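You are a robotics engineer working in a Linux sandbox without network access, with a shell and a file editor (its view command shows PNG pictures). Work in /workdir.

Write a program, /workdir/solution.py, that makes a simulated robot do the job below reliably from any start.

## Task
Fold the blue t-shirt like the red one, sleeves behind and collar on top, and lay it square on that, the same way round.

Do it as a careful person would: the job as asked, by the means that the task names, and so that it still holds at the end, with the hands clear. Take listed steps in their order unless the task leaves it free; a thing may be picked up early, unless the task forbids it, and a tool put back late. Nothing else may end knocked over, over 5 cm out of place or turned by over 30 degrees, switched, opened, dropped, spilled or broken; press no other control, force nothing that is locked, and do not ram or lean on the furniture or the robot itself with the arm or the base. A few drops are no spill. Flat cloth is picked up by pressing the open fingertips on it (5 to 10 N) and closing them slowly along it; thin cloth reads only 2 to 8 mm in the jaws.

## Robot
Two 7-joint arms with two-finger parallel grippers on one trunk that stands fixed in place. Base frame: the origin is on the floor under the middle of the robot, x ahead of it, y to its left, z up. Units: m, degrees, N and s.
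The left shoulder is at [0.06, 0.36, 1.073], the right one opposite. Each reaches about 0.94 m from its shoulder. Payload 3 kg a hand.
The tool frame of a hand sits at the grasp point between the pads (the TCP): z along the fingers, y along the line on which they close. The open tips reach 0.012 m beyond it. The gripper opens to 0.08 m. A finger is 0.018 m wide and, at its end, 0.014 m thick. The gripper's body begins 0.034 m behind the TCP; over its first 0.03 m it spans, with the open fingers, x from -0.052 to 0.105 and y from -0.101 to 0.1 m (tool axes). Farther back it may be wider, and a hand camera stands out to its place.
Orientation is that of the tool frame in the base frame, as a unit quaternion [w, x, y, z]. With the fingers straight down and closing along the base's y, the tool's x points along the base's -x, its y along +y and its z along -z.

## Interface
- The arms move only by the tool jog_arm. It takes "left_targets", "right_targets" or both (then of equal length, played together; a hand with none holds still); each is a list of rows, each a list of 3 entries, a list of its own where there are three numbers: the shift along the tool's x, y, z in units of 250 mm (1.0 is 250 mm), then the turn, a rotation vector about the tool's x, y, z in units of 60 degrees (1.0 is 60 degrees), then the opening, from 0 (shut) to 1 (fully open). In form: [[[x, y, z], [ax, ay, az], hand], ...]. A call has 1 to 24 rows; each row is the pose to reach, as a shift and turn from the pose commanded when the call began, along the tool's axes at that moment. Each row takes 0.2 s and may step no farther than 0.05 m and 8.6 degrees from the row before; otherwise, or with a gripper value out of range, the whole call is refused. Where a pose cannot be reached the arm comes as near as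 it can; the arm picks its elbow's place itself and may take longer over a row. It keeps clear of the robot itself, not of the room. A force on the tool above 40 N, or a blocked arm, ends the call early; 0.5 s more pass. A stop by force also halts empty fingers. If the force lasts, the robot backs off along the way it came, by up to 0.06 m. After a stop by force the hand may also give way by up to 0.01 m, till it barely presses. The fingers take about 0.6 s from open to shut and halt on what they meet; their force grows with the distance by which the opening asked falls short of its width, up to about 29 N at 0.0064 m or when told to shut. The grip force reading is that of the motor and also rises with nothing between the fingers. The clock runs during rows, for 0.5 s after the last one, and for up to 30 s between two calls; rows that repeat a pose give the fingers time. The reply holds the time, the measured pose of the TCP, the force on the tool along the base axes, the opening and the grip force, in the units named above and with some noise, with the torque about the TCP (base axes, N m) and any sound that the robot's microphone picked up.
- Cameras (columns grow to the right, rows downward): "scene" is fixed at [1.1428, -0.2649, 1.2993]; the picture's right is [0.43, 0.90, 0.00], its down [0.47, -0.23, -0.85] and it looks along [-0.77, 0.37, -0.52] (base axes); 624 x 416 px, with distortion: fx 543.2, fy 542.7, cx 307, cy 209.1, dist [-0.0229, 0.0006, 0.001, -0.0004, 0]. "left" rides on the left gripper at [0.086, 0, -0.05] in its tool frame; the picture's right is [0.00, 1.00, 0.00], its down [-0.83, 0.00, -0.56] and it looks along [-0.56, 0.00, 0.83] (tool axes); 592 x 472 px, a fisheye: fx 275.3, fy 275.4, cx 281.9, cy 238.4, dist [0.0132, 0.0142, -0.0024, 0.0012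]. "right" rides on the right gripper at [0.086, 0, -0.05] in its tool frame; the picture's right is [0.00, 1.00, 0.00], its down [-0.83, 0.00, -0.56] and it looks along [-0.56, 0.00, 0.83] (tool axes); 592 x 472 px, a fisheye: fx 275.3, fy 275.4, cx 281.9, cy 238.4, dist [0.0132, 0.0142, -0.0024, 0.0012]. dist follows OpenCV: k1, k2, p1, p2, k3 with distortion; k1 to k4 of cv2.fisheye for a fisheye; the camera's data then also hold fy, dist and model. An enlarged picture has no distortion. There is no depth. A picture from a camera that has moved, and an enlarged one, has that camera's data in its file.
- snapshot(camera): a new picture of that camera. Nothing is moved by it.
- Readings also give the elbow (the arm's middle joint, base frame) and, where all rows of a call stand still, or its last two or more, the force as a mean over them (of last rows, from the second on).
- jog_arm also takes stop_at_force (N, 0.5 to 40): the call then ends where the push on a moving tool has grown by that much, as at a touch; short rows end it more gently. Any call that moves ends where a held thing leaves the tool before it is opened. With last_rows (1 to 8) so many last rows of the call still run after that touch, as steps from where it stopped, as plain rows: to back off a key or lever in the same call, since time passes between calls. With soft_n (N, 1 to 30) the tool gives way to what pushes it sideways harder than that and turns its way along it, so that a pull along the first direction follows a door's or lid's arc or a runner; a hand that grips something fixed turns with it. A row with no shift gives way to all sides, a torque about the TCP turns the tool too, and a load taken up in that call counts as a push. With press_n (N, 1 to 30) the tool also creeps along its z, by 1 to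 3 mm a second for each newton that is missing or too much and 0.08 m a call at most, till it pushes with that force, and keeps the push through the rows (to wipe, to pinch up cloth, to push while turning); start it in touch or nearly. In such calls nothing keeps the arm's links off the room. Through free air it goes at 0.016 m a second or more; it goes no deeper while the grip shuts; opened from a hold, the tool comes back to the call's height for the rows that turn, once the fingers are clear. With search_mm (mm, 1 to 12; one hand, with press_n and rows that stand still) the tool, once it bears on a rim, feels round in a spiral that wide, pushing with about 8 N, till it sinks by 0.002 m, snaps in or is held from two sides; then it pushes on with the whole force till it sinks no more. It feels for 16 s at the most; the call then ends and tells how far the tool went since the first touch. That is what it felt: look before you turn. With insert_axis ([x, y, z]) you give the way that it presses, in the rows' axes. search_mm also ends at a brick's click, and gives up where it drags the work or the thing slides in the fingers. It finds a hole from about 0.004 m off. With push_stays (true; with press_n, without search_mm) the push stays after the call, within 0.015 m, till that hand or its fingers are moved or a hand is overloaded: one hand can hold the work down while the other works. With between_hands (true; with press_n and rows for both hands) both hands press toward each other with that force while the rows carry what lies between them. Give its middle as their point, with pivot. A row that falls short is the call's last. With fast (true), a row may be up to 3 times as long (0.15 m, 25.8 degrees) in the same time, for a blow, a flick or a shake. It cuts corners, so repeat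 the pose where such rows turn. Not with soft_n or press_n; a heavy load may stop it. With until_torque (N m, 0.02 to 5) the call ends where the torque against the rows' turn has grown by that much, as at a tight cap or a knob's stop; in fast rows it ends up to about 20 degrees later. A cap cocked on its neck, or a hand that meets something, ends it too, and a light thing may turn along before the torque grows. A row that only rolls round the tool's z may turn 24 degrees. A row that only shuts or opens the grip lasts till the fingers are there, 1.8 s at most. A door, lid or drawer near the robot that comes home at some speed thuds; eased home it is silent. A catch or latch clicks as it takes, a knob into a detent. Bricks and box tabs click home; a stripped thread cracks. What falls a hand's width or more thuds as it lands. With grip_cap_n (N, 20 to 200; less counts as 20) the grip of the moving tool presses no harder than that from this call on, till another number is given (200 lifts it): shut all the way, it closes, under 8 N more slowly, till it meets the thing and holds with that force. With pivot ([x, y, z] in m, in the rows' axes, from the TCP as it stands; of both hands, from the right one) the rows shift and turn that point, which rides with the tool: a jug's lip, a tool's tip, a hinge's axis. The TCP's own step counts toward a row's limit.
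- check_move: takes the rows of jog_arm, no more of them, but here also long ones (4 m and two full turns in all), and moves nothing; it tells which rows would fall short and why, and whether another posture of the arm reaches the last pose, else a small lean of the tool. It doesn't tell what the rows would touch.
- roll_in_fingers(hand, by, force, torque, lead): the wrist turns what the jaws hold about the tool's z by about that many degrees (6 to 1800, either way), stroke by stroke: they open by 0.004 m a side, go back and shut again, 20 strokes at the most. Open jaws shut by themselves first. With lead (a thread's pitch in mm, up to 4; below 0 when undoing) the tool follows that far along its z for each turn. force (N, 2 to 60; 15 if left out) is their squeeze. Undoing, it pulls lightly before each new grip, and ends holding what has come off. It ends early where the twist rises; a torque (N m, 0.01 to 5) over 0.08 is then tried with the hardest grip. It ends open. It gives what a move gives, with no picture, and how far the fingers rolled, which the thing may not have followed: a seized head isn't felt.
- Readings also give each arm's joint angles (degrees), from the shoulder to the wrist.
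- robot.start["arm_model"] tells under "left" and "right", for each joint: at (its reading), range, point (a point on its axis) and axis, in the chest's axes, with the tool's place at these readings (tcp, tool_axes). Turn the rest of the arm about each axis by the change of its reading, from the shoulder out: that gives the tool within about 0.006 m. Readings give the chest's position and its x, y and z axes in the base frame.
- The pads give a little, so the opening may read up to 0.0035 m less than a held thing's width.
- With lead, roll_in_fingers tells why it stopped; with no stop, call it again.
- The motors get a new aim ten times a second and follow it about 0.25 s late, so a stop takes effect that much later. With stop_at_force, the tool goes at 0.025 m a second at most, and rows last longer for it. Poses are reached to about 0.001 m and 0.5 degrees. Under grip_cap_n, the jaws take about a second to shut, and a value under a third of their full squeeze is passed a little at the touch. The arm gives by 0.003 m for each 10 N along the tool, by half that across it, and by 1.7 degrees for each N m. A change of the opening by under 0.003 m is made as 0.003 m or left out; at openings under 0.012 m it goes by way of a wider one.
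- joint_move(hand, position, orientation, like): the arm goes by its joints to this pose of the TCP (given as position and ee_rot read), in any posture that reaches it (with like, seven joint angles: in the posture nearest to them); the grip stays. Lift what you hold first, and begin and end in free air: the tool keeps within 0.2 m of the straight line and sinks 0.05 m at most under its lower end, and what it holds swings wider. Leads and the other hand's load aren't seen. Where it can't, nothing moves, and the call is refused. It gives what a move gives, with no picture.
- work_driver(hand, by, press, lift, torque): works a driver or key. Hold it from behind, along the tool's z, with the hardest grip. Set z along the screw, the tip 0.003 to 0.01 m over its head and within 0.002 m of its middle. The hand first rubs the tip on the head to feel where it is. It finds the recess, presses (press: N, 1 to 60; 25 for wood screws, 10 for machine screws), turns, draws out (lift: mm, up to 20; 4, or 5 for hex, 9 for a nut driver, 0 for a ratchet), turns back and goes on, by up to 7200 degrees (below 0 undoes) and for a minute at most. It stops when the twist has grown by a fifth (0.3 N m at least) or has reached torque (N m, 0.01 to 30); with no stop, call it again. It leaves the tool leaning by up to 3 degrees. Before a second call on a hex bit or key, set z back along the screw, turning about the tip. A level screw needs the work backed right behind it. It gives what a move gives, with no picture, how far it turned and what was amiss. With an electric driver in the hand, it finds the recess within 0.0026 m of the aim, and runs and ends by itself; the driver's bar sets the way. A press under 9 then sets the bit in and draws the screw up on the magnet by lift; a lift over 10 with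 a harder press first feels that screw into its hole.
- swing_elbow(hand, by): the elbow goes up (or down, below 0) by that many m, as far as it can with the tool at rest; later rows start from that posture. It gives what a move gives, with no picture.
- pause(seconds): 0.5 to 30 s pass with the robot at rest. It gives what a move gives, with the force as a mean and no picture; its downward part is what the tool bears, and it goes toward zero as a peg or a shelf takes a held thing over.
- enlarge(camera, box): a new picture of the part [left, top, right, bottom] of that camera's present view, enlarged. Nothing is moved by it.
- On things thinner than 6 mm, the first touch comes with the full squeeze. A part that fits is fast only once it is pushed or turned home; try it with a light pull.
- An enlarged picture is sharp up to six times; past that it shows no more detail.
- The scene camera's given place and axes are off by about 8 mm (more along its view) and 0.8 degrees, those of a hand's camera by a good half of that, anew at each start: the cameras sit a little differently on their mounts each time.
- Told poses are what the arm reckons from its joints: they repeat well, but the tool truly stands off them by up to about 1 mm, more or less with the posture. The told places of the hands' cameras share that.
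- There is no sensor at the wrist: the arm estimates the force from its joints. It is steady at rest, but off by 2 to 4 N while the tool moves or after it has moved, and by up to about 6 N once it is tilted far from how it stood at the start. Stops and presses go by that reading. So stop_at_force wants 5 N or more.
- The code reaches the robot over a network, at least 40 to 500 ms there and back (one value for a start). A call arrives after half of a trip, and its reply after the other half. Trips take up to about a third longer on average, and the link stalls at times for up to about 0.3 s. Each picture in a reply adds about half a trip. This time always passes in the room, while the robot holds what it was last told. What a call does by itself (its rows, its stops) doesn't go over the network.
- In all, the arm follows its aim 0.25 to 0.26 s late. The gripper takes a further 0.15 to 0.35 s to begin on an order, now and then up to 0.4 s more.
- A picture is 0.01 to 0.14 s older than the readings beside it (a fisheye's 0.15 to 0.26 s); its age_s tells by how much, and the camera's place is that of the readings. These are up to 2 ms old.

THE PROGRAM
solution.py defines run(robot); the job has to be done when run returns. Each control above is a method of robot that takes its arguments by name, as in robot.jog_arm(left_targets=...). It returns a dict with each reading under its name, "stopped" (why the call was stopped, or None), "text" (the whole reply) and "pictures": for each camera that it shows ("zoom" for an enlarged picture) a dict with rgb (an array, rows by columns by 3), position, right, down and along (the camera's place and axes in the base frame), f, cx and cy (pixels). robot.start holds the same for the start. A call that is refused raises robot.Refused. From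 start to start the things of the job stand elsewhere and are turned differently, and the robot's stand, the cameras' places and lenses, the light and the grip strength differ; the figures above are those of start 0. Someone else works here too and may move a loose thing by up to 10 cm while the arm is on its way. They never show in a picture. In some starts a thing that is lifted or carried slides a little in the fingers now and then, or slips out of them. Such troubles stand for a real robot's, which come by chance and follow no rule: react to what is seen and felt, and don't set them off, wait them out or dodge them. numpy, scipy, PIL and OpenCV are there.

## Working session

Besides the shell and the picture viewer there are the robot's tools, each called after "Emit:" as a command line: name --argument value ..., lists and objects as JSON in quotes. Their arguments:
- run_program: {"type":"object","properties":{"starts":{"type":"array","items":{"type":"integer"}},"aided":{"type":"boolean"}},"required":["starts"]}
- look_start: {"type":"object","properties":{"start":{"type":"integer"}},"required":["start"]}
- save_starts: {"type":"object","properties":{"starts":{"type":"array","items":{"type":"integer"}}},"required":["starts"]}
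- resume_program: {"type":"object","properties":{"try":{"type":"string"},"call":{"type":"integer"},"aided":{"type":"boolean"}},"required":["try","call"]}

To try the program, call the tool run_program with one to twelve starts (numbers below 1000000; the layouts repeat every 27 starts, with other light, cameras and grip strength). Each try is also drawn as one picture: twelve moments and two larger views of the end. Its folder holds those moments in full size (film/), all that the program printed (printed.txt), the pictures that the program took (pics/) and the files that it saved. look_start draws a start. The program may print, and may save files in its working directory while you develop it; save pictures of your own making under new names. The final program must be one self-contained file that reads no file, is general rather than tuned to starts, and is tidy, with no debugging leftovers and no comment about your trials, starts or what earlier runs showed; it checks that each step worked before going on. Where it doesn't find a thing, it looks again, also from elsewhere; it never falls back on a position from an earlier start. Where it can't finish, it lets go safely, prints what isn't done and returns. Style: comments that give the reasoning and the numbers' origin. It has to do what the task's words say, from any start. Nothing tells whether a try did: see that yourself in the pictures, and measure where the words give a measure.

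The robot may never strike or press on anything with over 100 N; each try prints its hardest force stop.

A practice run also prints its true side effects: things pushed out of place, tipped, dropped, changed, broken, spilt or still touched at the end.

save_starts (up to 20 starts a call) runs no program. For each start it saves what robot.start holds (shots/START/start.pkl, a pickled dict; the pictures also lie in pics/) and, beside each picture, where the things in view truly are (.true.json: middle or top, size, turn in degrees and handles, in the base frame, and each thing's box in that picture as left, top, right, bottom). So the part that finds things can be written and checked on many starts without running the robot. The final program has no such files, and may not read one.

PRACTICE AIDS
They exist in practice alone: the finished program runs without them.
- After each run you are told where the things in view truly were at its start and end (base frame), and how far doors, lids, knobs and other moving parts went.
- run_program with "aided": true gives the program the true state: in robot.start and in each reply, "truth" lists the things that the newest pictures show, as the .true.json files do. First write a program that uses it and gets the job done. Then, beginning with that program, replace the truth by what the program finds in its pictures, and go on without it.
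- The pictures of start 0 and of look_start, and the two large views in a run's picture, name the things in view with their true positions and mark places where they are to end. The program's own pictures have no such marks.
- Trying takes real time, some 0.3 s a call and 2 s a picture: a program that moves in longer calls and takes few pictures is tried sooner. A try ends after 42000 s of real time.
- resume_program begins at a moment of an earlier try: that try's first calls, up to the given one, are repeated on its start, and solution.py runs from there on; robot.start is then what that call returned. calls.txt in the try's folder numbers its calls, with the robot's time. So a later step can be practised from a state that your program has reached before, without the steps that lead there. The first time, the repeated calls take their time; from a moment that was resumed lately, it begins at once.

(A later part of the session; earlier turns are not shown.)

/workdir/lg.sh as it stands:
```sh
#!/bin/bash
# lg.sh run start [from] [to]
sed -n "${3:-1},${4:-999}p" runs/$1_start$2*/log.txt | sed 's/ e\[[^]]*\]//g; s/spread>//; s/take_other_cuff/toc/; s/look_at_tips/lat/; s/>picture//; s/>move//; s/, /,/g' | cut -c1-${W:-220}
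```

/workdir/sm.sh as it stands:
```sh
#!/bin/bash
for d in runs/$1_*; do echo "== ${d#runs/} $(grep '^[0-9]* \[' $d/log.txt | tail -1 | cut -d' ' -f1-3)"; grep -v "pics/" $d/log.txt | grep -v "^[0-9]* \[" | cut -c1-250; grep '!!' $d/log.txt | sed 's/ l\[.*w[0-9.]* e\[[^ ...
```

Emit:
run_program --starts '[81,82,85,86,88,89,93,96,100,101,103,106]' --aided true

```text
start 81: the program ran to its end; ended at 195 s after 107 calls; force stops 1, the hardest at 40 N; side effects: none; picture: runs/019_start81/film.png
truly, at the start (base frame, m): blue t-shirt middle [0.666, -0.018, 0.752], its own corners (two of the hem, then the upper outer ends) [[0.659, -0.073, 0.733], [0.663, -0.012, 0.732], [0.736, -0.023, 0.731], [0.545, 0.006, 0.732]], the middle of its top edge [0.661, 0.039, 0.732], 22% lying open; folded red t-shirt middle [0.528, 0.227, 0.761], turned -61.0 degrees; folded white t-shirt middle [0.534, 0.229, 0.74], turned -62.0 degrees
truly, at the end (base frame, m): blue t-shirt middle [0.517, 0.224, 0.785], its own corners (two of the hem, then the upper outer ends) [[0.588, 0.289, 0.773], [0.59, 0.265, 0.773], [0.529, 0.246, 0.772], [0.563, 0.208, 0.785]], the middle of its top edge [0.616, 0.278, 0.774], 27% lying open; folded red t-shirt middle [0.528, 0.227, 0.761], turned -61.0 degrees; folded white t-shirt middle [0.534, 0.229, 0.74], turned -62.0 degrees

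start 82: the program ran to its end; ended at 191 s after 118 calls; force stops 0; side effects: none; picture: runs/019_start82/film.png
truly, at the start (base frame, m): blue t-shirt middle [0.62, -0.026, 0.752], its own corners (two of the hem, then the upper outer ends) [[0.602, -0.079, 0.733], [0.619, -0.019, 0.732], [0.687, -0.046, 0.731], [0.507, 0.022, 0.732]], the middle of its top edge [0.627, 0.031, 0.732], 22% lying open; folded red t-shirt middle [0.416, 0.213, 0.761], turned -52.0 degrees; folded white t-shirt middle [0.425, 0.214, 0.74], turned -53.0 degrees
truly, at the end (base frame, m): blue t-shirt middle [0.406, 0.204, 0.785], its own corners (two of the hem, then the upper outer ends) [[0.461, 0.26, 0.773], [0.48, 0.249, 0.773], [0.414, 0.225, 0.772], [0.457, 0.19, 0.783]], the middle of its top edge [0.499, 0.272, 0.773], 27% lying open; folded red t-shirt middle [0.416, 0.213, 0.761], turned -52.0 degrees; folded white t-shirt middle [0.425, 0.214, 0.74], turned -53.0 degrees

start 85: the program ran to its end; ended at 205 s after 106 calls; force stops 0; side effects: none; picture: runs/019_start85/film.png
truly, at the start (base frame, m): blue t-shirt middle [0.556, 0.009, 0.752], its own corners (two of the hem, then the upper outer ends) [[0.535, -0.042, 0.733], [0.555, 0.016, 0.732], [0.622, -0.014, 0.731], [0.445, 0.063, 0.732]], the middle of its top edge [0.565, 0.066, 0.732], 22% lying open; folded red t-shirt middle [0.47, 0.283, 0.761], turned -15.0 degrees; folded white t-shirt middle [0.473, 0.286, 0.74], turned -16.0 degrees
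truly, at the end (base frame, m): blue t-shirt middle [0.467, 0.274, 0.785], its own corners (two of the hem, then the upper outer ends) [[0.464, 0.355, 0.776], [0.499, 0.342, 0.781], [0.453, 0.3, 0.773], [0.514, 0.298, 0.781]], the middle of its top edge [0.503, 0.391, 0.773], 29% lying open; folded red t-shirt middle [0.47, 0.283, 0.761], turned -15.0 degrees; folded white t-shirt middle [0.473, 0.286, 0.74], turned -16.0 degrees

start 86: the program ran to its end; ended at 264 s after 150 calls; force stops 1, the hardest at 40 N; side effects: none; picture: runs/019_start86/film.png
truly, at the start (base frame, m): blue t-shirt middle [0.446, -0.419, 0.752], its own corners (two of the hem, then the upper outer ends) [[0.39, -0.421, 0.733], [0.452, -0.415, 0.732], [0.452, -0.489, 0.731], [0.45, -0.296, 0.732]], the middle of its top edge [0.502, -0.404, 0.732], 22% lying open; folded red t-shirt middle [0.445, -0.12, 0.761], turned -99.0 degrees; folded white t-shirt middle [0.451, -0.127, 0.74], turned -100.0 degrees
truly, at the end (base frame, m): blue t-shirt middle [0.56, -0.388, 0.743], its own corners (two of the hem, then the upper outer ends) [[0.615, -0.151, 0.732], [0.418, -0.344, 0.732], [0.61, -0.614, 0.747], [0.532, -0.213, 0.74]], the middle of its top edge [0.514, -0.475, 0.732], 34% lying open

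start 88: the program ran to its end; ended at 89 s after 54 calls; force stops 0; side effects: none; picture: runs/019_start88/film.png
truly, at the start (base frame, m): blue t-shirt middle [0.717, 0.09, 0.752], its own corners (two of the hem, then the upper outer ends) [[0.67, 0.06, 0.733], [0.72, 0.097, 0.732], [0.758, 0.034, 0.731], [0.658, 0.198, 0.732]], the middle of its top edge [0.758, 0.131, 0.732], 22% lying open; folded red t-shirt middle [0.781, 0.405, 0.761], turned -97.0 degrees
truly, at the end (base frame, m): blue t-shirt middle [0.717, 0.09, 0.752], its own corners (two of the hem, then the upper outer ends) [[0.67, 0.06, 0.733], [0.72, 0.097, 0.732], [0.758, 0.034, 0.731], [0.658, 0.198, 0.732]], the middle of its top edge [0.758, 0.131, 0.732], 22% lying open; folded red t-shirt middle [0.781, 0.405, 0.761], turned -97.0 degrees; folded white t-shirt middle [0.787, 0.399, 0.74], turned -98.0 degrees

start 89: the program ran to its end; ended at 184 s after 111 calls; force stops 0; side effects: none; picture: runs/019_start89/film.png
truly, at the start (base frame, m): blue t-shirt middle [0.661, 0.014, 0.752], its own corners (two of the hem, then the upper outer ends) [[0.662, -0.041, 0.733], [0.657, 0.021, 0.732], [0.73, 0.02, 0.731], [0.538, 0.02, 0.732]], the middle of its top edge [0.647, 0.071, 0.732], 22% lying open; folded red t-shirt middle [0.512, 0.266, 0.761], turned -65.0 degrees; folded white t-shirt middle [0.516, 0.269, 0.74], turned -66.0 degrees
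truly, at the end (base frame, m): blue t-shirt middle [0.503, 0.261, 0.784], its own corners (two of the hem, then the upper outer ends) [[0.573, 0.298, 0.773], [0.595, 0.276, 0.773], [0.515, 0.279, 0.776], [0.542, 0.259, 0.795]], the middle of its top edge [0.607, 0.313, 0.773], 29% lying open; folded red t-shirt middle [0.512, 0.266, 0.761], turned -65.0 degrees; folded white t-shirt middle [0.516, 0.269, 0.74], turned -66.0 degrees

start 93: the program ran to its end; ended at 175 s after 105 calls; force stops 0; side effects: none; picture: runs/019_start93/film.png
truly, at the start (base frame, m): blue t-shirt middle [0.719, -0.076, 0.752], its own corners (two of the hem, then the upper outer ends) [[0.683, -0.119, 0.733], [0.72, -0.069, 0.732], [0.774, -0.119, 0.731], [0.63, 0.009, 0.732]], the middle of its top edge [0.745, -0.025, 0.732], 22% lying open; folded red t-shirt middle [0.563, 0.093, 0.761], turned -46.0 degrees; folded white t-shirt middle [0.568, 0.097, 0.74], turned -47.0 degrees
truly, at the end (base frame, m): blue t-shirt middle [0.557, 0.084, 0.786], its own corners (two of the hem, then the upper outer ends) [[0.605, 0.159, 0.773], [0.621, 0.138, 0.773], [0.569, 0.099, 0.773], [0.61, 0.086, 0.788]], the middle of its top edge [0.644, 0.163, 0.773], 28% lying open; folded red t-shirt middle [0.561, 0.091, 0.761], turned -47.0 degrees; folded white t-shirt middle [0.567, 0.096, 0.74], turned -48.0 degrees

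start 96: the program ran to its end; ended at 206 s after 111 calls; force stops 0; side effects: none; picture: runs/019_start96/film.png
truly, at the start (base frame, m): blue t-shirt middle [0.479, -0.429, 0.752], its own corners (two of the hem, then the upper outer ends) [[0.428, -0.45, 0.733], [0.484, -0.423, 0.732], [0.51, -0.492, 0.731], [0.44, -0.312, 0.732]], the middle of its top edge [0.527, -0.396, 0.732], 22% lying open; folded red t-shirt middle [0.494, -0.092, 0.761], turned -93.0 degrees; folded white t-shirt middle [0.501, -0.094, 0.74], turned -94.0 degrees
truly, at the end (base frame, m): blue t-shirt middle [0.487, -0.088, 0.785], its own corners (two of the hem, then the upper outer ends) [[0.583, -0.065, 0.773], [0.562, -0.088, 0.773], [0.505, -0.09, 0.773], [0.526, -0.128, 0.783]], the middle of its top edge [0.601, -0.107, 0.773], 27% lying open; folded red t-shirt middle [0.495, -0.091, 0.761], turned -93.0 degrees; folded white t-shirt middle [0.501, -0.093, 0.74], turned -94.0 degrees

start 100: the program ran to its end; ended at 194 s after 112 calls; force stops 0; side effects: none; picture: runs/019_start100/film.png
truly, at the start (base frame, m): blue t-shirt middle [0.421, -0.431, 0.752], its own corners (two of the hem, then the upper outer ends) [[0.366, -0.444, 0.733], [0.426, -0.427, 0.732], [0.44, -0.499, 0.731], [0.401, -0.31, 0.732]], the middle of its top edge [0.473, -0.406, 0.732], 22% lying open; folded red t-shirt middle [0.542, -0.147, 0.761], turned -82.0 degrees; folded white t-shirt middle [0.55, -0.14, 0.74], turned -83.0 degrees
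truly, at the end (base frame, m): blue t-shirt middle [0.501, -0.191, 0.784], its own corners (two of the hem, then the upper outer ends) [[0.531, -0.188, 0.783], [0.515, -0.052, 0.76], [0.603, -0.086, 0.79], [0.511, -0.38, 0.753]], the middle of its top edge [0.489, -0.165, 0.832], 28% lying open

start 101: the program ran to its end; ended at 173 s after 104 calls; force stops 0; side effects: none; picture: runs/019_start101/film.png
truly, at the start (base frame, m): blue t-shirt middle [0.658, 0.077, 0.752], its own corners (two of the hem, then the upper outer ends) [[0.619, 0.037, 0.733], [0.66, 0.083, 0.732], [0.71, 0.03, 0.731], [0.577, 0.169, 0.732]], the middle of its top edge [0.689, 0.125, 0.732], 22% lying open; folded red t-shirt middle [0.516, 0.403, 0.761], turned -54.0 degrees; folded white t-shirt middle [0.525, 0.403, 0.74], turned -55.0 degrees
truly, at the end (base frame, m): blue t-shirt middle [0.503, 0.399, 0.786], its own corners (two of the hem, then the upper outer ends) [[0.565, 0.456, 0.773], [0.597, 0.447, 0.773], [0.506, 0.44, 0.794], [0.519, 0.389, 0.773]], the middle of its top edge [0.588, 0.471, 0.776], 27% lying open; folded red t-shirt middle [0.516, 0.403, 0.761], turned -54.0 degrees; folded white t-shirt middle [0.525, 0.403, 0.74], turned -55.0 degrees

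start 103: the program ran to its end; ended at 293 s after 147 calls; force stops 0; side effects: none; picture: runs/019_start103/film.png
truly, at the start (base frame, m): blue t-shirt middle [0.659, -0.005, 0.752], its own corners (two of the hem, then the upper outer ends) [[0.631, -0.052, 0.733], [0.659, 0.002, 0.732], [0.721, -0.037, 0.731], [0.558, 0.065, 0.732]], the middle of its top edge [0.677, 0.05, 0.732], 22% lying open; folded red t-shirt middle [0.524, 0.224, 0.761], turned -26.0 degrees; folded white t-shirt middle [0.526, 0.232, 0.74], turned -27.0 degrees
truly, at the end (base frame, m): blue t-shirt middle [0.728, -0.026, 0.742], its own corners (two of the hem, then the upper outer ends) [[0.628, 0.177, 0.732], [0.606, -0.08, 0.737], [0.934, -0.212, 0.733], [0.653, 0.171, 0.745]], the middle of its top edge [0.725, -0.063, 0.732], 37% lying open

start 106: the program ran to its end; ended at 161 s after 103 calls; force stops 0; side effects: none; picture: runs/019_start106/film.png
truly, at the start (base frame, m): blue t-shirt middle [0.713, 0.083, 0.752], its own corners (two of the hem, then the upper outer ends) [[0.692, 0.032, 0.733], [0.712, 0.091, 0.732], [0.779, 0.06, 0.731], [0.603, 0.138, 0.732]], the middle of its top edge [0.723, 0.14, 0.732], 22% lying open; folded red t-shirt middle [0.503, 0.29, 0.761], turned -58.0 degrees; folded white t-shirt middle [0.51, 0.291, 0.74], turned -59.0 degrees
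truly, at the end (base frame, m): blue t-shirt middle [0.5, 0.287, 0.785], its own corners (two of the hem, then the upper outer ends) [[0.561, 0.344, 0.773], [0.595, 0.327, 0.774], [0.517, 0.314, 0.773], [0.541, 0.264, 0.793]], the middle of its top edge [0.597, 0.348, 0.773], 27% lying open; folded red t-shirt middle [0.503, 0.29, 0.761], turned -58.0 degrees; folded white t-shirt middle [0.51, 0.291, 0.74], turned -59.0 degrees
```

```bash
cd /workdir && ./sm.sh 019 && python3 tv.py 019 parcel
```

```text
== 019_start100 112 [1969] t=194.2
mounts [[-0.5, -1.1, 1.6, -0.16, 0.25, 0.3], [-0.8, 2.9, -6.8, -0.1, 0.01, 0.29]]
lowest [-0.021 -0.125 -0.524] sleeve [ 0.011 -0.152 -0.515]
lowest [-0.006 -0.063 -0.512] sleeve [ 0.048 -0.101 -0.505]
lowest [-0.007 -0.063 -0.515] sleeve [ 0.047 -0.092 -0.506]
Mishap in the step "spread": no tip of the hanging shirt was caught.
Mishap in the step "spread": the shirt has been moved.
Not done: the blue shirt does not lie neatly folded on the red one.
93 [1651] t=159.9 put_down>move n20  !! left hand out of reach, approached as far as the arm can: row 7 (row 7: the arm is stretched; short by 0.027 m and 5.0 degrees)
== 019_start101 103 [2571] t=172.5
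mounts [[0.1, -3.9, -2.4, 0.17, -0.07, 0.24], [1.7, -4.1, 1.2, -0.57, 0.48, 0.33]]
lowest [-0.012 -0.027 -0.495] sleeve [ 0.052 -0.034 -0.478]
doubled: 0.223 long, fold 0.050 below the print, collar at [ 0.153 -0.001]
parcel: edges off by [-0.009  0.002 -0.003  0.006], size by [0.007 0.005], collar by 0.005, sticks out by 0.007, fills 0.87 of its rectangle
The blue shirt lies folded on the red one.
== 019_start103 147 [3326] t=292.7
mounts [[-0.1, -2.0, -2.4, 0.05, -0.17, 0.32], [-7.8, -0.1, -1.2, -0.32, -0.09, 0.03]]
lowest [ 0.008 -0.016 -0.498] sleeve [ 0.061 -0.041 -0.475]
doubled: 0.231 long, fold 0.059 below the print, collar at [ 0.162 -0.002]
Mishap in the step "stack": the left hand fell short by 0.487 (None).
lowest [ 0.026  0.011 -0.488] sleeve [ 0.063  0.027 -0.46 ]
Mishap in the step "halve": an edge of the shirt is missing.
Not done: the blue shirt does not lie neatly folded on the red one.
102 [2100] t=196.1 stack>carry_and_lay>move n22  !! left hand out of reach, approached as far as the arm can: row 5 (row 5: the arm would meet the other arm; short by 0.025 m and 0.0 degrees)
111 [2179] t=214.4 spread>take_cuff>take>travel>move n13F  !! right hand out of reach, approached as far as the arm can: row 4 (row 4: the arm is stretched; short by 0.015 m and 10.0 degrees)
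== 019_start106 102 [2162] t=161.3
mounts [[-0.9, -2.1, 3.4, -0.33, -0.27, 0.08], [-2.0, -1.4, -6.2, -0.66, -0.22, -0.21]]
lowest [-0.022  0.003 -0.499] sleeve [ 0.055 -0.022 -0.475]
doubled: 0.226 long, fold 0.051 below the print, collar at [ 0.154 -0.004]
parcel: edges off by [0.002 0.002 0.005 0.   ], size by [ 0.004 -0.001], collar by 0.000, sticks out by 0.006, fills 0.92 of its rectangle
The blue shirt lies folded on the red one.
== 019_start81 106 [2650] t=194.1
mounts [[0.2, -3.6, 3.5, -0.02, 0.14, -0.15], [-2.3, -1.7, -1.2, 0.24, 0.06, -0.0]]
lowest [-0.008 -0.015 -0.503] sleeve [ 0.054 -0.028 -0.476]
doubled: 0.224 long, fold 0.051 below the print, collar at [ 0.155 -0.   ]
parcel: edges off by [-0.007  0.007 -0.001  0.001], size by [ 0.007 -0.006], collar by -0.008, sticks out by 0.004, fills 0.92 of its rectangle
The blue shirt lies folded on the red one.
34 [58] t=37.8 survey>feel>press>stay n4 !! stopped in row 3 (left hand): the force on the tool passed its limit at 40 N (the readings are from after the stop); the commanded pose is now the measured one
== 019_start82 117 [2713] t=191.2
mounts [[-0.1, 1.6, -6.2, -0.11, 0.17, -0.56], [1.7, -5.7, -6.3, 0.16, -0.19, -0.2]]
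lowest [-0.011 -0.006 -0.498] sleeve [ 0.035 -0.112 -0.504]
lowest [-0.005 -0.032 -0.502] sleeve [ 0.067 -0.011 -0.475]
doubled: 0.229 long, fold 0.054 below the print, collar at [ 0.157 -0.008]
parcel: edges off by [-0.01   0.006  0.001 -0.002], size by [ 0.01  -0.009], collar by -0.008, sticks out by 0.005, fills 0.92 of its rectangle
The blue shirt lies folded on the red one.
== 019_start85 105 [2785] t=204.5
mounts [[2.4, -1.7, -3.8, -0.37, -0.43, -0.46], [-1.8, 2.5, -0.3, -0.52, -0.25, -0.04]]
lowest [-0.021 -0.022 -0.498] sleeve [ 0.055 -0.035 -0.473]
doubled: 0.234 long, fold 0.062 below the print, collar at [ 0.166 -0.001]
parcel: edges off by [-0.003  0.     0.01   0.002], size by [0.013 0.002], collar by -0.006, sticks out by 0.002, fills 0.92 of its rectangle
The blue shirt lies folded on the red one.
== 019_start86 150 [3121] t=264.4
mounts [[2.1, -5.9, -6.1, 0.02, 0.4, 0.03], [0.7, -2.4, -4.5, 0.02, 0.15, 0.38]]
lowest [-0.018 -0.046 -0.509] sleeve [ 0.075 -0.017 -0.471]
doubled: 0.234 long, fold 0.058 below the print, collar at [ 0.162 -0.001]
Mishap in the step "stack": the left hand fell short by 0.106 (None).
lowest [ 0.     0.021 -0.49 ] sleeve [ 0.031  0.099 -0.492]
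lowest [ 0.014  0.02  -0.497] sleeve [ 0.006 -0.001 -0.49 ]
Mishap in the step "halve": an edge of the shirt is missing.
Not done: the blue shirt does not lie neatly folded on the red one.
88 [1736] t=152.4 stack>take>travel>move n14F  !! left hand out of reach, approached as far as the arm can: row 13 (row 13: the arm would meet the other arm; short by 0.066 m and 1.0 degrees)
93 [1746] t=164.7 stack>take>travel>move n14F  !! left hand out of reach, approached as far as the arm can: row 13 (row 13: the arm would meet the other arm; short by 0.056 m and 1.0 degrees)
98 [1754] t=177.3 stack>take>travel>move n14F  !! left hand out of reach, approached as far as the arm can: row 13 (row 13: the arm would meet the other arm; short by 0.056 m and 1.0 degrees)
137 [3058] t=246.9 spread>move n12 !! stopped in row 12 (left hand): the force on the tool passed its limit at 40 N (the readings are from after the stop); the commanded pose is now the measured one
== 019_start88 54 [127] t=88.4
mounts [[3.1, 4.1, 0.4, -0.14, 0.02, -0.7], [2.8, -4.8, 4.2, -0.31, 0.5, -0.05]]
pile Slab(frame=Frame(origin=array([0.7820095 , 0.40479881]), angle=np.float64(-5.817812287475135)), half=array([0.11279704, 0.09029083]), top=np.float64(0.7689))
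[{'name': 'folded red t-shirt', 'centre': [0.781, 0.405, 0.759], 'size': [0.189, 0.229, 0.021], 'yaw': -97.0, 'tilt': 0, 'foot_top_z': [0.749, 0.769]}]
Traceback (most recent call last):
  File "/workdir/wrap.py", line 33, in main
    if not (hook and hook(F,spy,k)): F.run(spy)
                     ~~~~^^^^^^^^^
  File "solution.py", line 14, in hook
    f.travel({'left':P(0.14,0.035),'right':f.rest('right')})
    ~~~~~~~~^^^^^^^^^^^^^^^^^^^^^^^^^^^^^^^^^^^^^^^^^^^^^^^^
  File "fold", line 923, in travel
  File "fold", line 689, in move
fold.Failed: the left hand fell short by 0.155 (None)

44 [112] t=68.5 move n10F  !! left hand out of reach, approached as far as the arm can: row 8 (row 8: the arm is stretched; short by 0.014 m and 7.0 degrees)
49 [120] t=79.0 move n8F  !! left hand out of reach, approached as far as the arm can: row 6 (row 6: the arm is stretched; short by 0.004 m and 1.0 degrees)
54 [127] t=88.4 move n8F  !! left hand out of reach, approached as far as the arm can: row 6 (row 6: the arm is stretched; short by 0.004 m and 1.0 degrees)
== 019_start89 110 [2470] t=183.9
mounts [[0.8, 1.4, -14.3, -0.57, 0.22, 0.01], [-1.3, 0.3, 7.6, -0.02, 0.06, 0.33]]
lowest [-0.023  0.001 -0.497] sleeve [ 0.052 -0.028 -0.475]
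doubled: 0.236 long, fold 0.057 below the print, collar at [ 0.161 -0.006]
parcel: edges off by [-0.002 -0.005  0.006  0.003], size by [0.009 0.008], collar by 0.005, sticks out by 0.002, fills 0.90 of its rectangle
The blue shirt lies folded on the red one.
== 019_start93 104 [2311] t=174.7
mounts [[-0.0, 3.0, 2.2, -0.12, 0.79, -0.03], [3.7, -7.1, 7.4, -0.37, 0.12, -0.44]]
lowest [ 0.034 -0.011 -0.5  ] sleeve [ 0.055 -0.023 -0.475]
doubled: 0.232 long, fold 0.055 below the print, collar at [ 0.158 -0.001]
parcel: edges off by [-0.005  0.005  0.003 -0.001], size by [ 0.008 -0.005], collar by -0.006, sticks out by 0.004, fills 0.92 of its rectangle
The blue shirt lies folded on the red one.
== 019_start96 110 [2884] t=205.5
mounts [[-2.0, -3.5, -4.3, -0.38, -0.18, -0.38], [3.0, -0.8, 8.3, -0.52, -0.14, -0.43]]
lowest [-0.006 -0.034 -0.508] sleeve [ 0.061 -0.021 -0.48 ]
doubled: 0.227 long, fold 0.056 below the print, collar at [ 0.157 -0.003]
parcel: edges off by [-0.006  0.007  0.002  0.002], size by [ 0.008 -0.006], collar by -0.014, sticks out by 0.005, fills 0.89 of its rectangle
The blue shirt lies folded on the red one.
```

View /workdir/tmp/a.jpg

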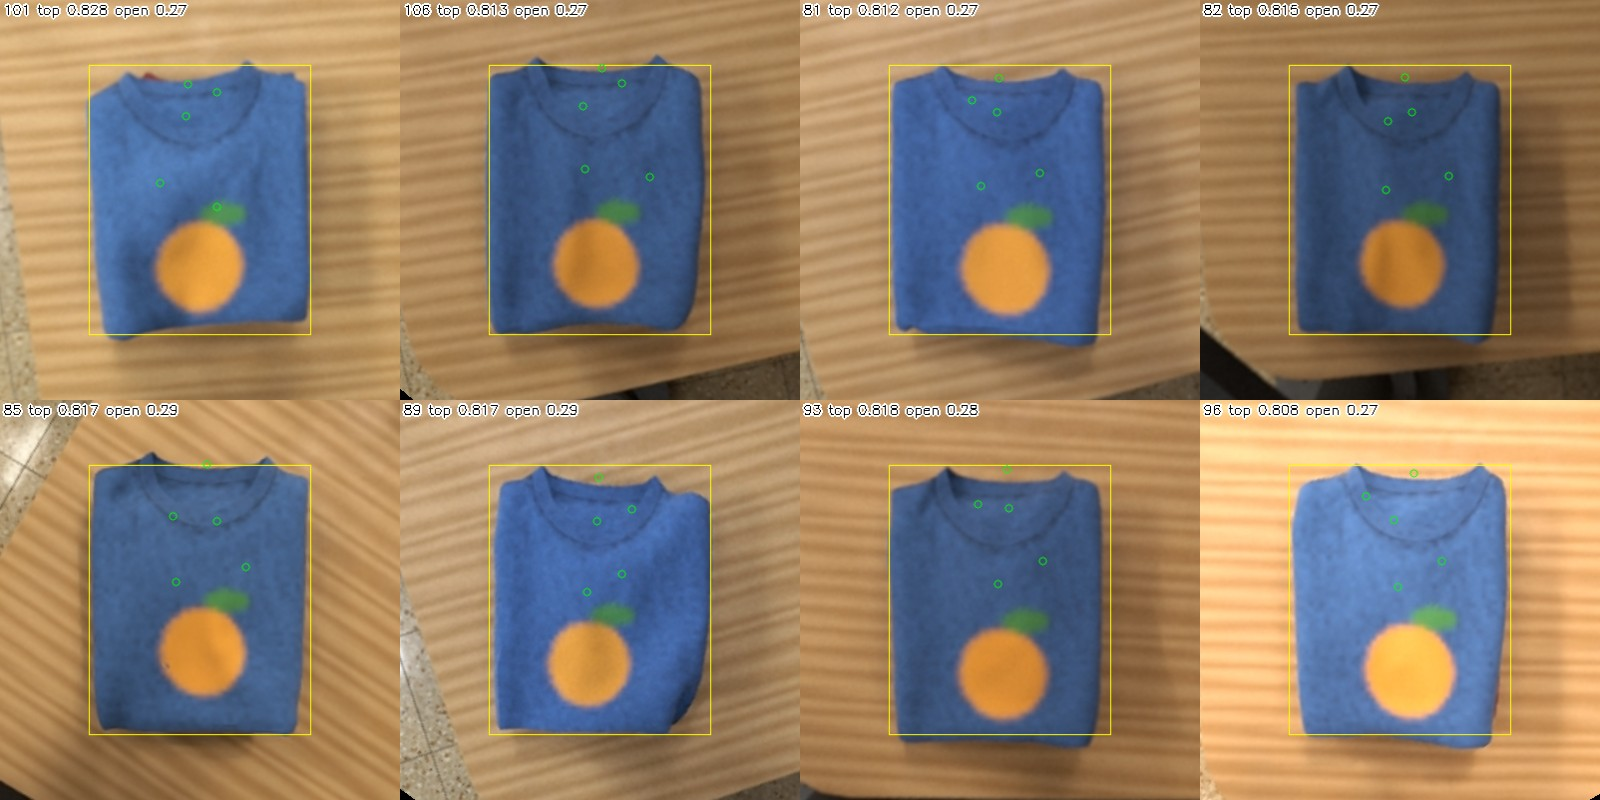

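```bash
cd /workdir && echo 81; W=150 ./lg.sh 019 81 28 46 | grep -v pics/; echo 100; W=200 ./lg.sh 019 100 44 125 | grep -v "press>"
```

```text
81
27 [45] t=25.9 survey>travel n4F l[0.589,0.265,1.183] F-0.7 w0.0801 r[0.659,-0.026,1.184] F0.5 w0.0801 
30 [53] t=30.6 survey>feel>travel n10F l[0.616,0.47,0.78] F-1.1 w0.04 r[0.365,-0.572,1.1] F0.9 w0.0801 
31 [55] t=33.7 survey>feel>press>stay n12 l[0.616,0.471,0.754] F1.7 w0.04 r[0.365,-0.572,1.1] F1.0 w0.0801 
32 [56] t=35.2 survey>feel>press>stay n4 l[0.615,0.471,0.751] F0.8 w0.04 r[0.365,-0.573,1.1] F0.9 w0.0801 
33 [57] t=36.7 survey>feel>press>stay n4 l[0.616,0.471,0.744] F-0.9 w0.04 r[0.365,-0.572,1.1] F0.9 w0.0801 
34 [58] t=37.8 survey>feel>press>stay n4 l[0.615,0.471,0.743] F0.2 w0.04 r[0.365,-0.573,1.1] F1.0 w0.0801 !! stopped in row 3 (left hand): the force o
35 [59] t=39.3 survey>feel>press>stay n4 l[0.615,0.471,0.742] F4.0 w0.04 r[0.365,-0.573,1.1] F1.0 w0.0801 
36 [62] t=41.8 survey>look>travel n6F l[0.616,0.202,1.014] F0.0 w0.0801 r[0.363,-0.572,1.091] F0.7 w0.0801 
37 [63] t=43.0 survey>look>pause n0 l[0.616,0.201,1.014] F0.6 w0.0801 r[0.363,-0.572,1.09] F1.7 w0.0801 
39 [66] t=45.6 survey>feel>travel n4F l[0.527,0.226,0.815] F-1.7 w0.04 r[0.363,-0.572,1.091] F1.9 w0.0801 
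40 [68] t=48.8 survey>feel>press>stay n12 l[0.528,0.225,0.792] F-0.5 w0.04 r[0.363,-0.572,1.091] F1.4 w0.0801 
41 [69] t=50.3 survey>feel>press>stay n4 l[0.528,0.225,0.784] F0.0 w0.04 r[0.363,-0.572,1.091] F1.2 w0.0801 
42 [71] t=51.8 survey>feel>press>stay n4 l[0.528,0.225,0.782] F1.3 w0.04 r[0.363,-0.572,1.091] F1.2 w0.0801 
43 [109] t=64.6 take_cuff>find_shirt>look>travel n9F l[0.364,0.573,1.089] F-0.4 w0.0801 r[0.691,-0.089,1.02] F1.5 w0.0801 
44 [110] t=65.8 take_cuff>find_shirt>look>pause n0 l[0.364,0.573,1.089] F-0.4 w0.0801 r[0.691,-0.089,1.02] F1.4 w0.0801 
100
46 [116] t=74.7 take_cuff>find_shirt>look>travel n6F l[0.362,0.572,1.09] F1.0 w0.0799 r[0.462,-0.443,1.015] F1.3 w0.0799 
47 [117] t=76.0 take_cuff>find_shirt>look>pause n0 l[0.362,0.572,1.09] F1.3 w0.0799 r[0.462,-0.443,1.015] F1.4 w0.0799 
   48 pics/057_right.png take_cuff>find_shirt>look [[0.366,-0.444,0.733],[0.426,-0.427,0.732],[0.44,-0.499,0.731],[0.401,-0.31,0.732]] [0.473,-0.406,0.732] 0.22 0.795
49 [121] t=80.6 take_cuff>take>travel n12F l[0.394,-0.317,0.827] F0.4 w0.048 r[0.363,-0.571,1.09] F1.7 w0.0799 
   50 pics/060_left.png take_cuff>take [[0.366,-0.444,0.733],[0.426,-0.427,0.732],[0.44,-0.499,0.731],[0.401,-0.31,0.732]] [0.473,-0.406,0.732] 0.22 0.795
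51 [151] t=83.2 take_cuff>take n3 l[0.393,-0.318,0.754] F-0.5 w0.048 r[0.363,-0.571,1.09] F1.7 w0.0799 
54 [416] t=93.5 take_cuff>take>stay n2 l[0.394,-0.319,0.744] F7.5 w0.0046 r[0.363,-0.571,1.09] F1.7 w0.0799 
55 [544] t=99.1 hang n24 l[0.487,0.098,1.418] F-1.0 w0.0043 r[0.363,-0.571,1.09] F-0.4 w0.0799 
56 [622] t=103.7 take_hanging_tip>lat n8F l[0.487,0.098,1.418] F-0.1 w0.0043 r[0.421,-0.205,0.938] F0.0 w0.0799 
   57 pics/070_right.png take_hanging_tip>lat [[0.509,0.077,1.068],[0.483,0.089,0.915],[0.544,0.049,0.947],[0.484,0.105,1.407]] [0.528,0.152,1.182] 0.14 1.419
58 [647] t=105.4 take_hanging_tip>lat n2F l[0.487,0.098,1.418] F-0.4 w0.0043 r[0.52,-0.211,0.938] F2.5 w0.0799 
   59 pics/073_right.png take_hanging_tip>lat [[0.509,0.075,1.068],[0.483,0.089,0.915],[0.544,0.05,0.948],[0.484,0.105,1.407]] [0.528,0.153,1.183] 0.14 1.419
60 [677] t=107.2 take_hanging_tip>lat n2F l[0.487,0.098,1.418] F0.1 w0.0043 r[0.613,-0.185,0.938] F0.9 w0.0799 
   61 pics/075_right.png take_hanging_tip>lat [[0.508,0.076,1.068],[0.483,0.091,0.915],[0.544,0.052,0.948],[0.484,0.105,1.407]] [0.528,0.154,1.183] 0.13 1.419
lowest [-0.021 -0.125 -0.524] sleeve [ 0.011 -0.152 -0.515]
62 [734] t=110.7 take_hanging_tip>turn_holder n11 l[0.487,0.098,1.418] F-0.1 w0.0043 r[0.613,-0.185,0.938] F0.3 w0.0799 
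63 [756] t=111.9 take_hanging_tip n2 l[0.487,0.098,1.418] F-0.8 w0.0043 r[0.606,-0.138,0.923] F1.4 w0.0799 
64 [794] t=113.8 take_hanging_tip n5 l[0.487,0.098,1.418] F-0.4 w0.0043 r[0.582,-0.007,0.923] F1.2 w0.0799 
65 [826] t=115.6 take_hanging_tip>stay n1 l[0.487,0.098,1.418] F0.0 w0.0043 r[0.582,-0.007,0.924] F1.2 w0.0 
66 [855] t=117.2 take_hanging_tip>stay n1 l[0.487,0.098,1.418] F0.0 w0.0043 r[0.582,-0.007,0.924] F1.2 w0.0799 
67 [886] t=118.8 take_hanging_tip n3 l[0.487,0.098,1.418] F0.7 w0.0043 r[0.606,-0.137,0.923] F0.7 w0.0799 
68 [925] t=121.0 take_hanging_tip>lat n3F l[0.487,0.098,1.418] F-0.4 w0.0043 r[0.425,-0.205,0.937] F2.5 w0.0799 
   69 pics/085_right.png take_hanging_tip>lat [[0.517,0.092,1.068],[0.487,0.092,0.915],[0.559,0.091,0.947],[0.48,0.102,1.407]] [0.492,0.169,1.183] 0.13 1.419
70 [978] t=123.4 take_hanging_tip>lat n2F l[0.487,0.098,1.418] F0.1 w0.0043 r[0.517,-0.212,0.938] F1.4 w0.0799 
   71 pics/087_right.png take_hanging_tip>lat [[0.517,0.091,1.068],[0.487,0.091,0.915],[0.559,0.091,0.947],[0.48,0.102,1.407]] [0.491,0.168,1.183] 0.13 1.419
72 [1009] t=125.1 take_hanging_tip>lat n2F l[0.486,0.098,1.418] F0.3 w0.0043 r[0.613,-0.186,0.938] F1.8 w0.0799 
   73 pics/090_right.png take_hanging_tip>lat [[0.518,0.091,1.068],[0.486,0.091,0.915],[0.559,0.09,0.947],[0.48,0.102,1.407]] [0.493,0.169,1.183] 0.13 1.42
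lowest [-0.006 -0.063 -0.512] sleeve [ 0.048 -0.101 -0.505]
74 [1068] t=128.0 take_hanging_tip>turn_holder n8 l[0.487,0.098,1.418] F0.0 w0.0043 r[0.613,-0.184,0.938] F3.1 w0.0799 
75 [1105] t=130.0 take_hanging_tip n2 l[0.487,0.098,1.418] F-0.3 w0.0043 r[0.58,-0.106,0.932] F3.3 w0.0799 
76 [1138] t=131.8 take_hanging_tip n5 l[0.487,0.098,1.418] F-0.4 w0.0043 r[0.557,0.024,0.932] F-0.1 w0.0799 
77 [1176] t=133.9 take_hanging_tip>stay n1 l[0.487,0.098,1.418] F0.2 w0.0043 r[0.556,0.024,0.933] F1.1 w0.0 
78 [1205] t=135.5 take_hanging_tip>stay n1 l[0.487,0.098,1.418] F0.2 w0.0043 r[0.557,0.024,0.933] F1.1 w0.0799 
79 [1239] t=137.2 take_hanging_tip n3 l[0.487,0.097,1.418] F0.5 w0.0043 r[0.58,-0.106,0.933] F1.4 w0.0799 
80 [1268] t=138.8 take_hanging_tip>lat n3F l[0.486,0.098,1.418] F0.3 w0.0043 r[0.423,-0.205,0.938] F2.2 w0.0799 
   81 pics/099_right.png take_hanging_tip>lat [[0.518,0.098,1.067],[0.487,0.092,0.914],[0.559,0.108,0.946],[0.479,0.1,1.407]] [0.475,0.168,1.182] 0.14 1.419
82 [1324] t=141.3 take_hanging_tip>lat n2F l[0.487,0.098,1.418] F-0.1 w0.0043 r[0.519,-0.209,0.939] F0.6 w0.0799 
   83 pics/102_right.png take_hanging_tip>lat [[0.518,0.097,1.067],[0.486,0.091,0.915],[0.558,0.108,0.947],[0.479,0.1,1.407]] [0.474,0.168,1.182] 0.13 1.419
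84 [1368] t=143.7 take_hanging_tip>lat n2F l[0.487,0.098,1.418] F0.7 w0.0043 r[0.614,-0.186,0.937] F0.9 w0.0799 
   85 pics/104_right.png take_hanging_tip>lat [[0.519,0.097,1.067],[0.487,0.091,0.915],[0.559,0.108,0.947],[0.479,0.1,1.407]] [0.474,0.168,1.182] 0.13 1.419
lowest [-0.007 -0.063 -0.515] sleeve [ 0.047 -0.092 -0.506]
86 [1418] t=146.4 take_hanging_tip>turn_holder n7 l[0.487,0.098,1.418] F-0.5 w0.0043 r[0.614,-0.186,0.937] F1.0 w0.0799 
87 [1447] t=147.9 take_hanging_tip n3 l[0.487,0.098,1.418] F1.9 w0.0043 r[0.574,-0.099,0.932] F1.3 w0.0799 
88 [1475] t=149.7 take_hanging_tip n5 l[0.487,0.098,1.418] F0.2 w0.0043 r[0.552,0.029,0.931] F1.9 w0.0799 
89 [1508] t=151.6 take_hanging_tip>stay n1 l[0.487,0.098,1.418] F0.4 w0.0043 r[0.552,0.029,0.932] F1.9 w0.0 
90 [1539] t=153.4 take_hanging_tip>stay n1 l[0.487,0.098,1.418] F0.3 w0.0043 r[0.552,0.029,0.932] F1.9 w0.0799 
91 [1563] t=154.8 take_hanging_tip n3 l[0.487,0.098,1.418] F-0.5 w0.0043 r[0.573,-0.099,0.932] F1.0 w0.0799 
Mishap in the step "spread": no tip of the hanging shirt was caught.
92 [1612] t=157.4 put_down>travel n8F l[0.488,0.098,1.418] F-0.4 w0.0043 r[0.362,-0.573,1.088] F1.1 w0.0799 
93 [1651] t=159.9 put_down n20 l[0.529,-0.024,1.364] F1.1 w0.0043 r[0.362,-0.573,1.088] F1.6 w0.0799  !! left hand out of reach,approached as far as the arm can: row 7 (row 7: the arm is stretched; sh
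94 [1781] t=164.8 put_down n20 l[0.472,-0.31,0.78] F-0.3 w0.0043 r[0.363,-0.573,1.088] F-0.3 w0.0799 
95 [1821] t=166.2 put_down>stay n1 l[0.471,-0.31,0.78] F-0.1 w0.0403 r[0.362,-0.573,1.088] F-0.3 w0.0799 
96 [1848] t=167.2 put_down>part_arms n1 l[0.471,-0.31,0.78] F-0.1 w0.0403 r[0.363,-0.572,1.09] F0.8 w0.0799 
97 [1887] t=168.7 put_down>part_arms n0 l[0.471,-0.31,0.78] F1.0 w0.0403 r[0.363,-0.572,1.09] F-0.1 w0.0799 
98 [1948] t=172.4 put_down>part_arms n13F l[0.366,0.573,1.091] F1.3 w0.0799 r[0.364,-0.572,1.09] F0.5 w0.0799 
99 [1949] t=173.7 put_down>part_arms n0 l[0.366,0.573,1.091] F1.1 w0.0799 r[0.363,-0.572,1.09] F1.1 w0.0799 
100 [1951] t=175.6 take_cuff>find_shirt>look>travel n5F l[0.364,0.572,1.089] F0.0 w0.0799 r[0.63,-0.347,1.135] F0.3 w0.0799 
101 [1952] t=176.9 take_cuff>find_shirt>look>pause n0 l[0.364,0.572,1.089] F0.8 w0.0799 r[0.63,-0.347,1.136] F0.7 w0.0799 
   102 pics/125_right.png take_cuff>find_shirt>look [[0.531,-0.188,0.783],[0.515,-0.052,0.76],[0.603,-0.086,0.79],[0.511,-0.38,0.753]] [0.489,-0.165,0.832] 0.28 0.858
103 [1956] t=179.8 take_cuff>find_shirt>look>travel n3F l[0.363,0.573,1.09] F0.1 w0.0799 r[0.568,-0.154,1.136] F1.7 w0.0799 
104 [1957] t=181.1 take_cuff>find_shirt>look>pause n0 l[0.363,0.573,1.09] F0.0 w0.0799 r[0.568,-0.154,1.136] F1.8 w0.0799 
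   105 pics/128_right.png take_cuff>find_shirt>look [[0.531,-0.188,0.783],[0.515,-0.052,0.76],[0.603,-0.086,0.79],[0.511,-0.38,0.753]] [0.489,-0.165,0.832] 0.28 0.858
106 [1961] t=185.2 take_cuff>take>travel n9F l[0.502,-0.039,0.825] F-0.2 w0.048 r[0.364,-0.569,1.089] F-0.1 w0.0799 
   107 pics/131_left.png take_cuff>take [[0.531,-0.188,0.783],[0.515,-0.052,0.76],[0.603,-0.086,0.79],[0.511,-0.38,0.753]] [0.489,-0.165,0.832] 0.28 0.858
Mishap in the step "spread": the shirt has been moved.
108 [1964] t=187.4 put_down>stay n1 l[0.502,-0.039,0.824] F-0.1 w0.048 r[0.363,-0.57,1.089] F-0.4 w0.0799 
109 [1965] t=188.4 put_down>part_arms n1 l[0.502,-0.039,0.824] F0.3 w0.048 r[0.363,-0.572,1.09] F-0.3 w0.0799 
110 [1966] t=189.7 put_down>part_arms n0 l[0.502,-0.039,0.824] F0.1 w0.048 r[0.363,-0.572,1.09] F-0.2 w0.0799 
111 [1968] t=192.8 put_down>part_arms n10F l[0.364,0.573,1.088] F1.0 w0.0799 r[0.363,-0.572,1.09] F1.4 w0.0799 
112 [1969] t=194.2 put_down>part_arms n0 l[0.364,0.573,1.088] F0.3 w0.0799 r[0.363,-0.573,1.09] F0.3 w0.0799 
Not done: the blue shirt does not lie neatly folded on the red one.
```

```bash
cd /workdir && python3 t8.py runs/019_start100 runs/019_start82 runs/019_start86 runs/019_start103
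```

```text
00 l lowest [-0.021 -0.125 -0.524] sleeve [ 0.011 -0.152 -0.515] | true H [-0.004 -0.007 -0.503] S [ 0.057 -0.046 -0.47 ] ['w0.0043', 'w0.0']
00 l lowest [-0.006 -0.063 -0.512] sleeve [ 0.048 -0.101 -0.505] | true H [ 0.    -0.007 -0.503] S [ 0.073 -0.008 -0.471] ['w0.0043', 'w0.0']
00 l lowest [-0.007 -0.063 -0.515] sleeve [ 0.047 -0.092 -0.506] | true H [ 0.    -0.007 -0.503] S [ 0.072  0.01  -0.471] ['w0.0043', 'w0.0']
82 l lowest [-0.011 -0.006 -0.498] sleeve [ 0.035 -0.112 -0.504] | true H [-0.012 -0.016 -0.502] S [ 0.059 -0.025 -0.466] ['w0.0037', 'w0.0']
82 l lowest [-0.005 -0.032 -0.502] sleeve [ 0.067 -0.011 -0.475] | true H [-0.006 -0.017 -0.502] S [ 0.064  0.001 -0.466] ['w0.0037', 'w0.0029']
86 l lowest [-0.018 -0.046 -0.509] sleeve [ 0.075 -0.017 -0.471] | true H [-0.018 -0.024 -0.503] S [ 0.074 -0.012 -0.466] ['w0.0043', 'w0.0026']
86 r lowest [ 0.     0.021 -0.49 ] sleeve [ 0.031  0.099 -0.492] | true H [-0.001  0.017 -0.492] S [ 0.07   0.004 -0.436] ['w0.0', 'w0.0032']
86 r lowest [ 0.014  0.02  -0.497] sleeve [ 0.006 -0.001 -0.49 ] | true H [ 0.005  0.017 -0.492] S [ 0.065 -0.026 -0.436] ['w0.0024', 'w0.0032']
03 l lowest [ 0.008 -0.016 -0.498] sleeve [ 0.061 -0.041 -0.475] | true H [ 0.01  -0.015 -0.501] S [ 0.065 -0.029 -0.464] ['w0.0033', 'w0.0024']
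03 r lowest [ 0.026  0.011 -0.488] sleeve [ 0.063  0.027 -0.46 ] | true H [ 0.026  0.006 -0.492] S [ 0.055  0.058 -0.466] ['w0.0053', 'w0.0037']
```

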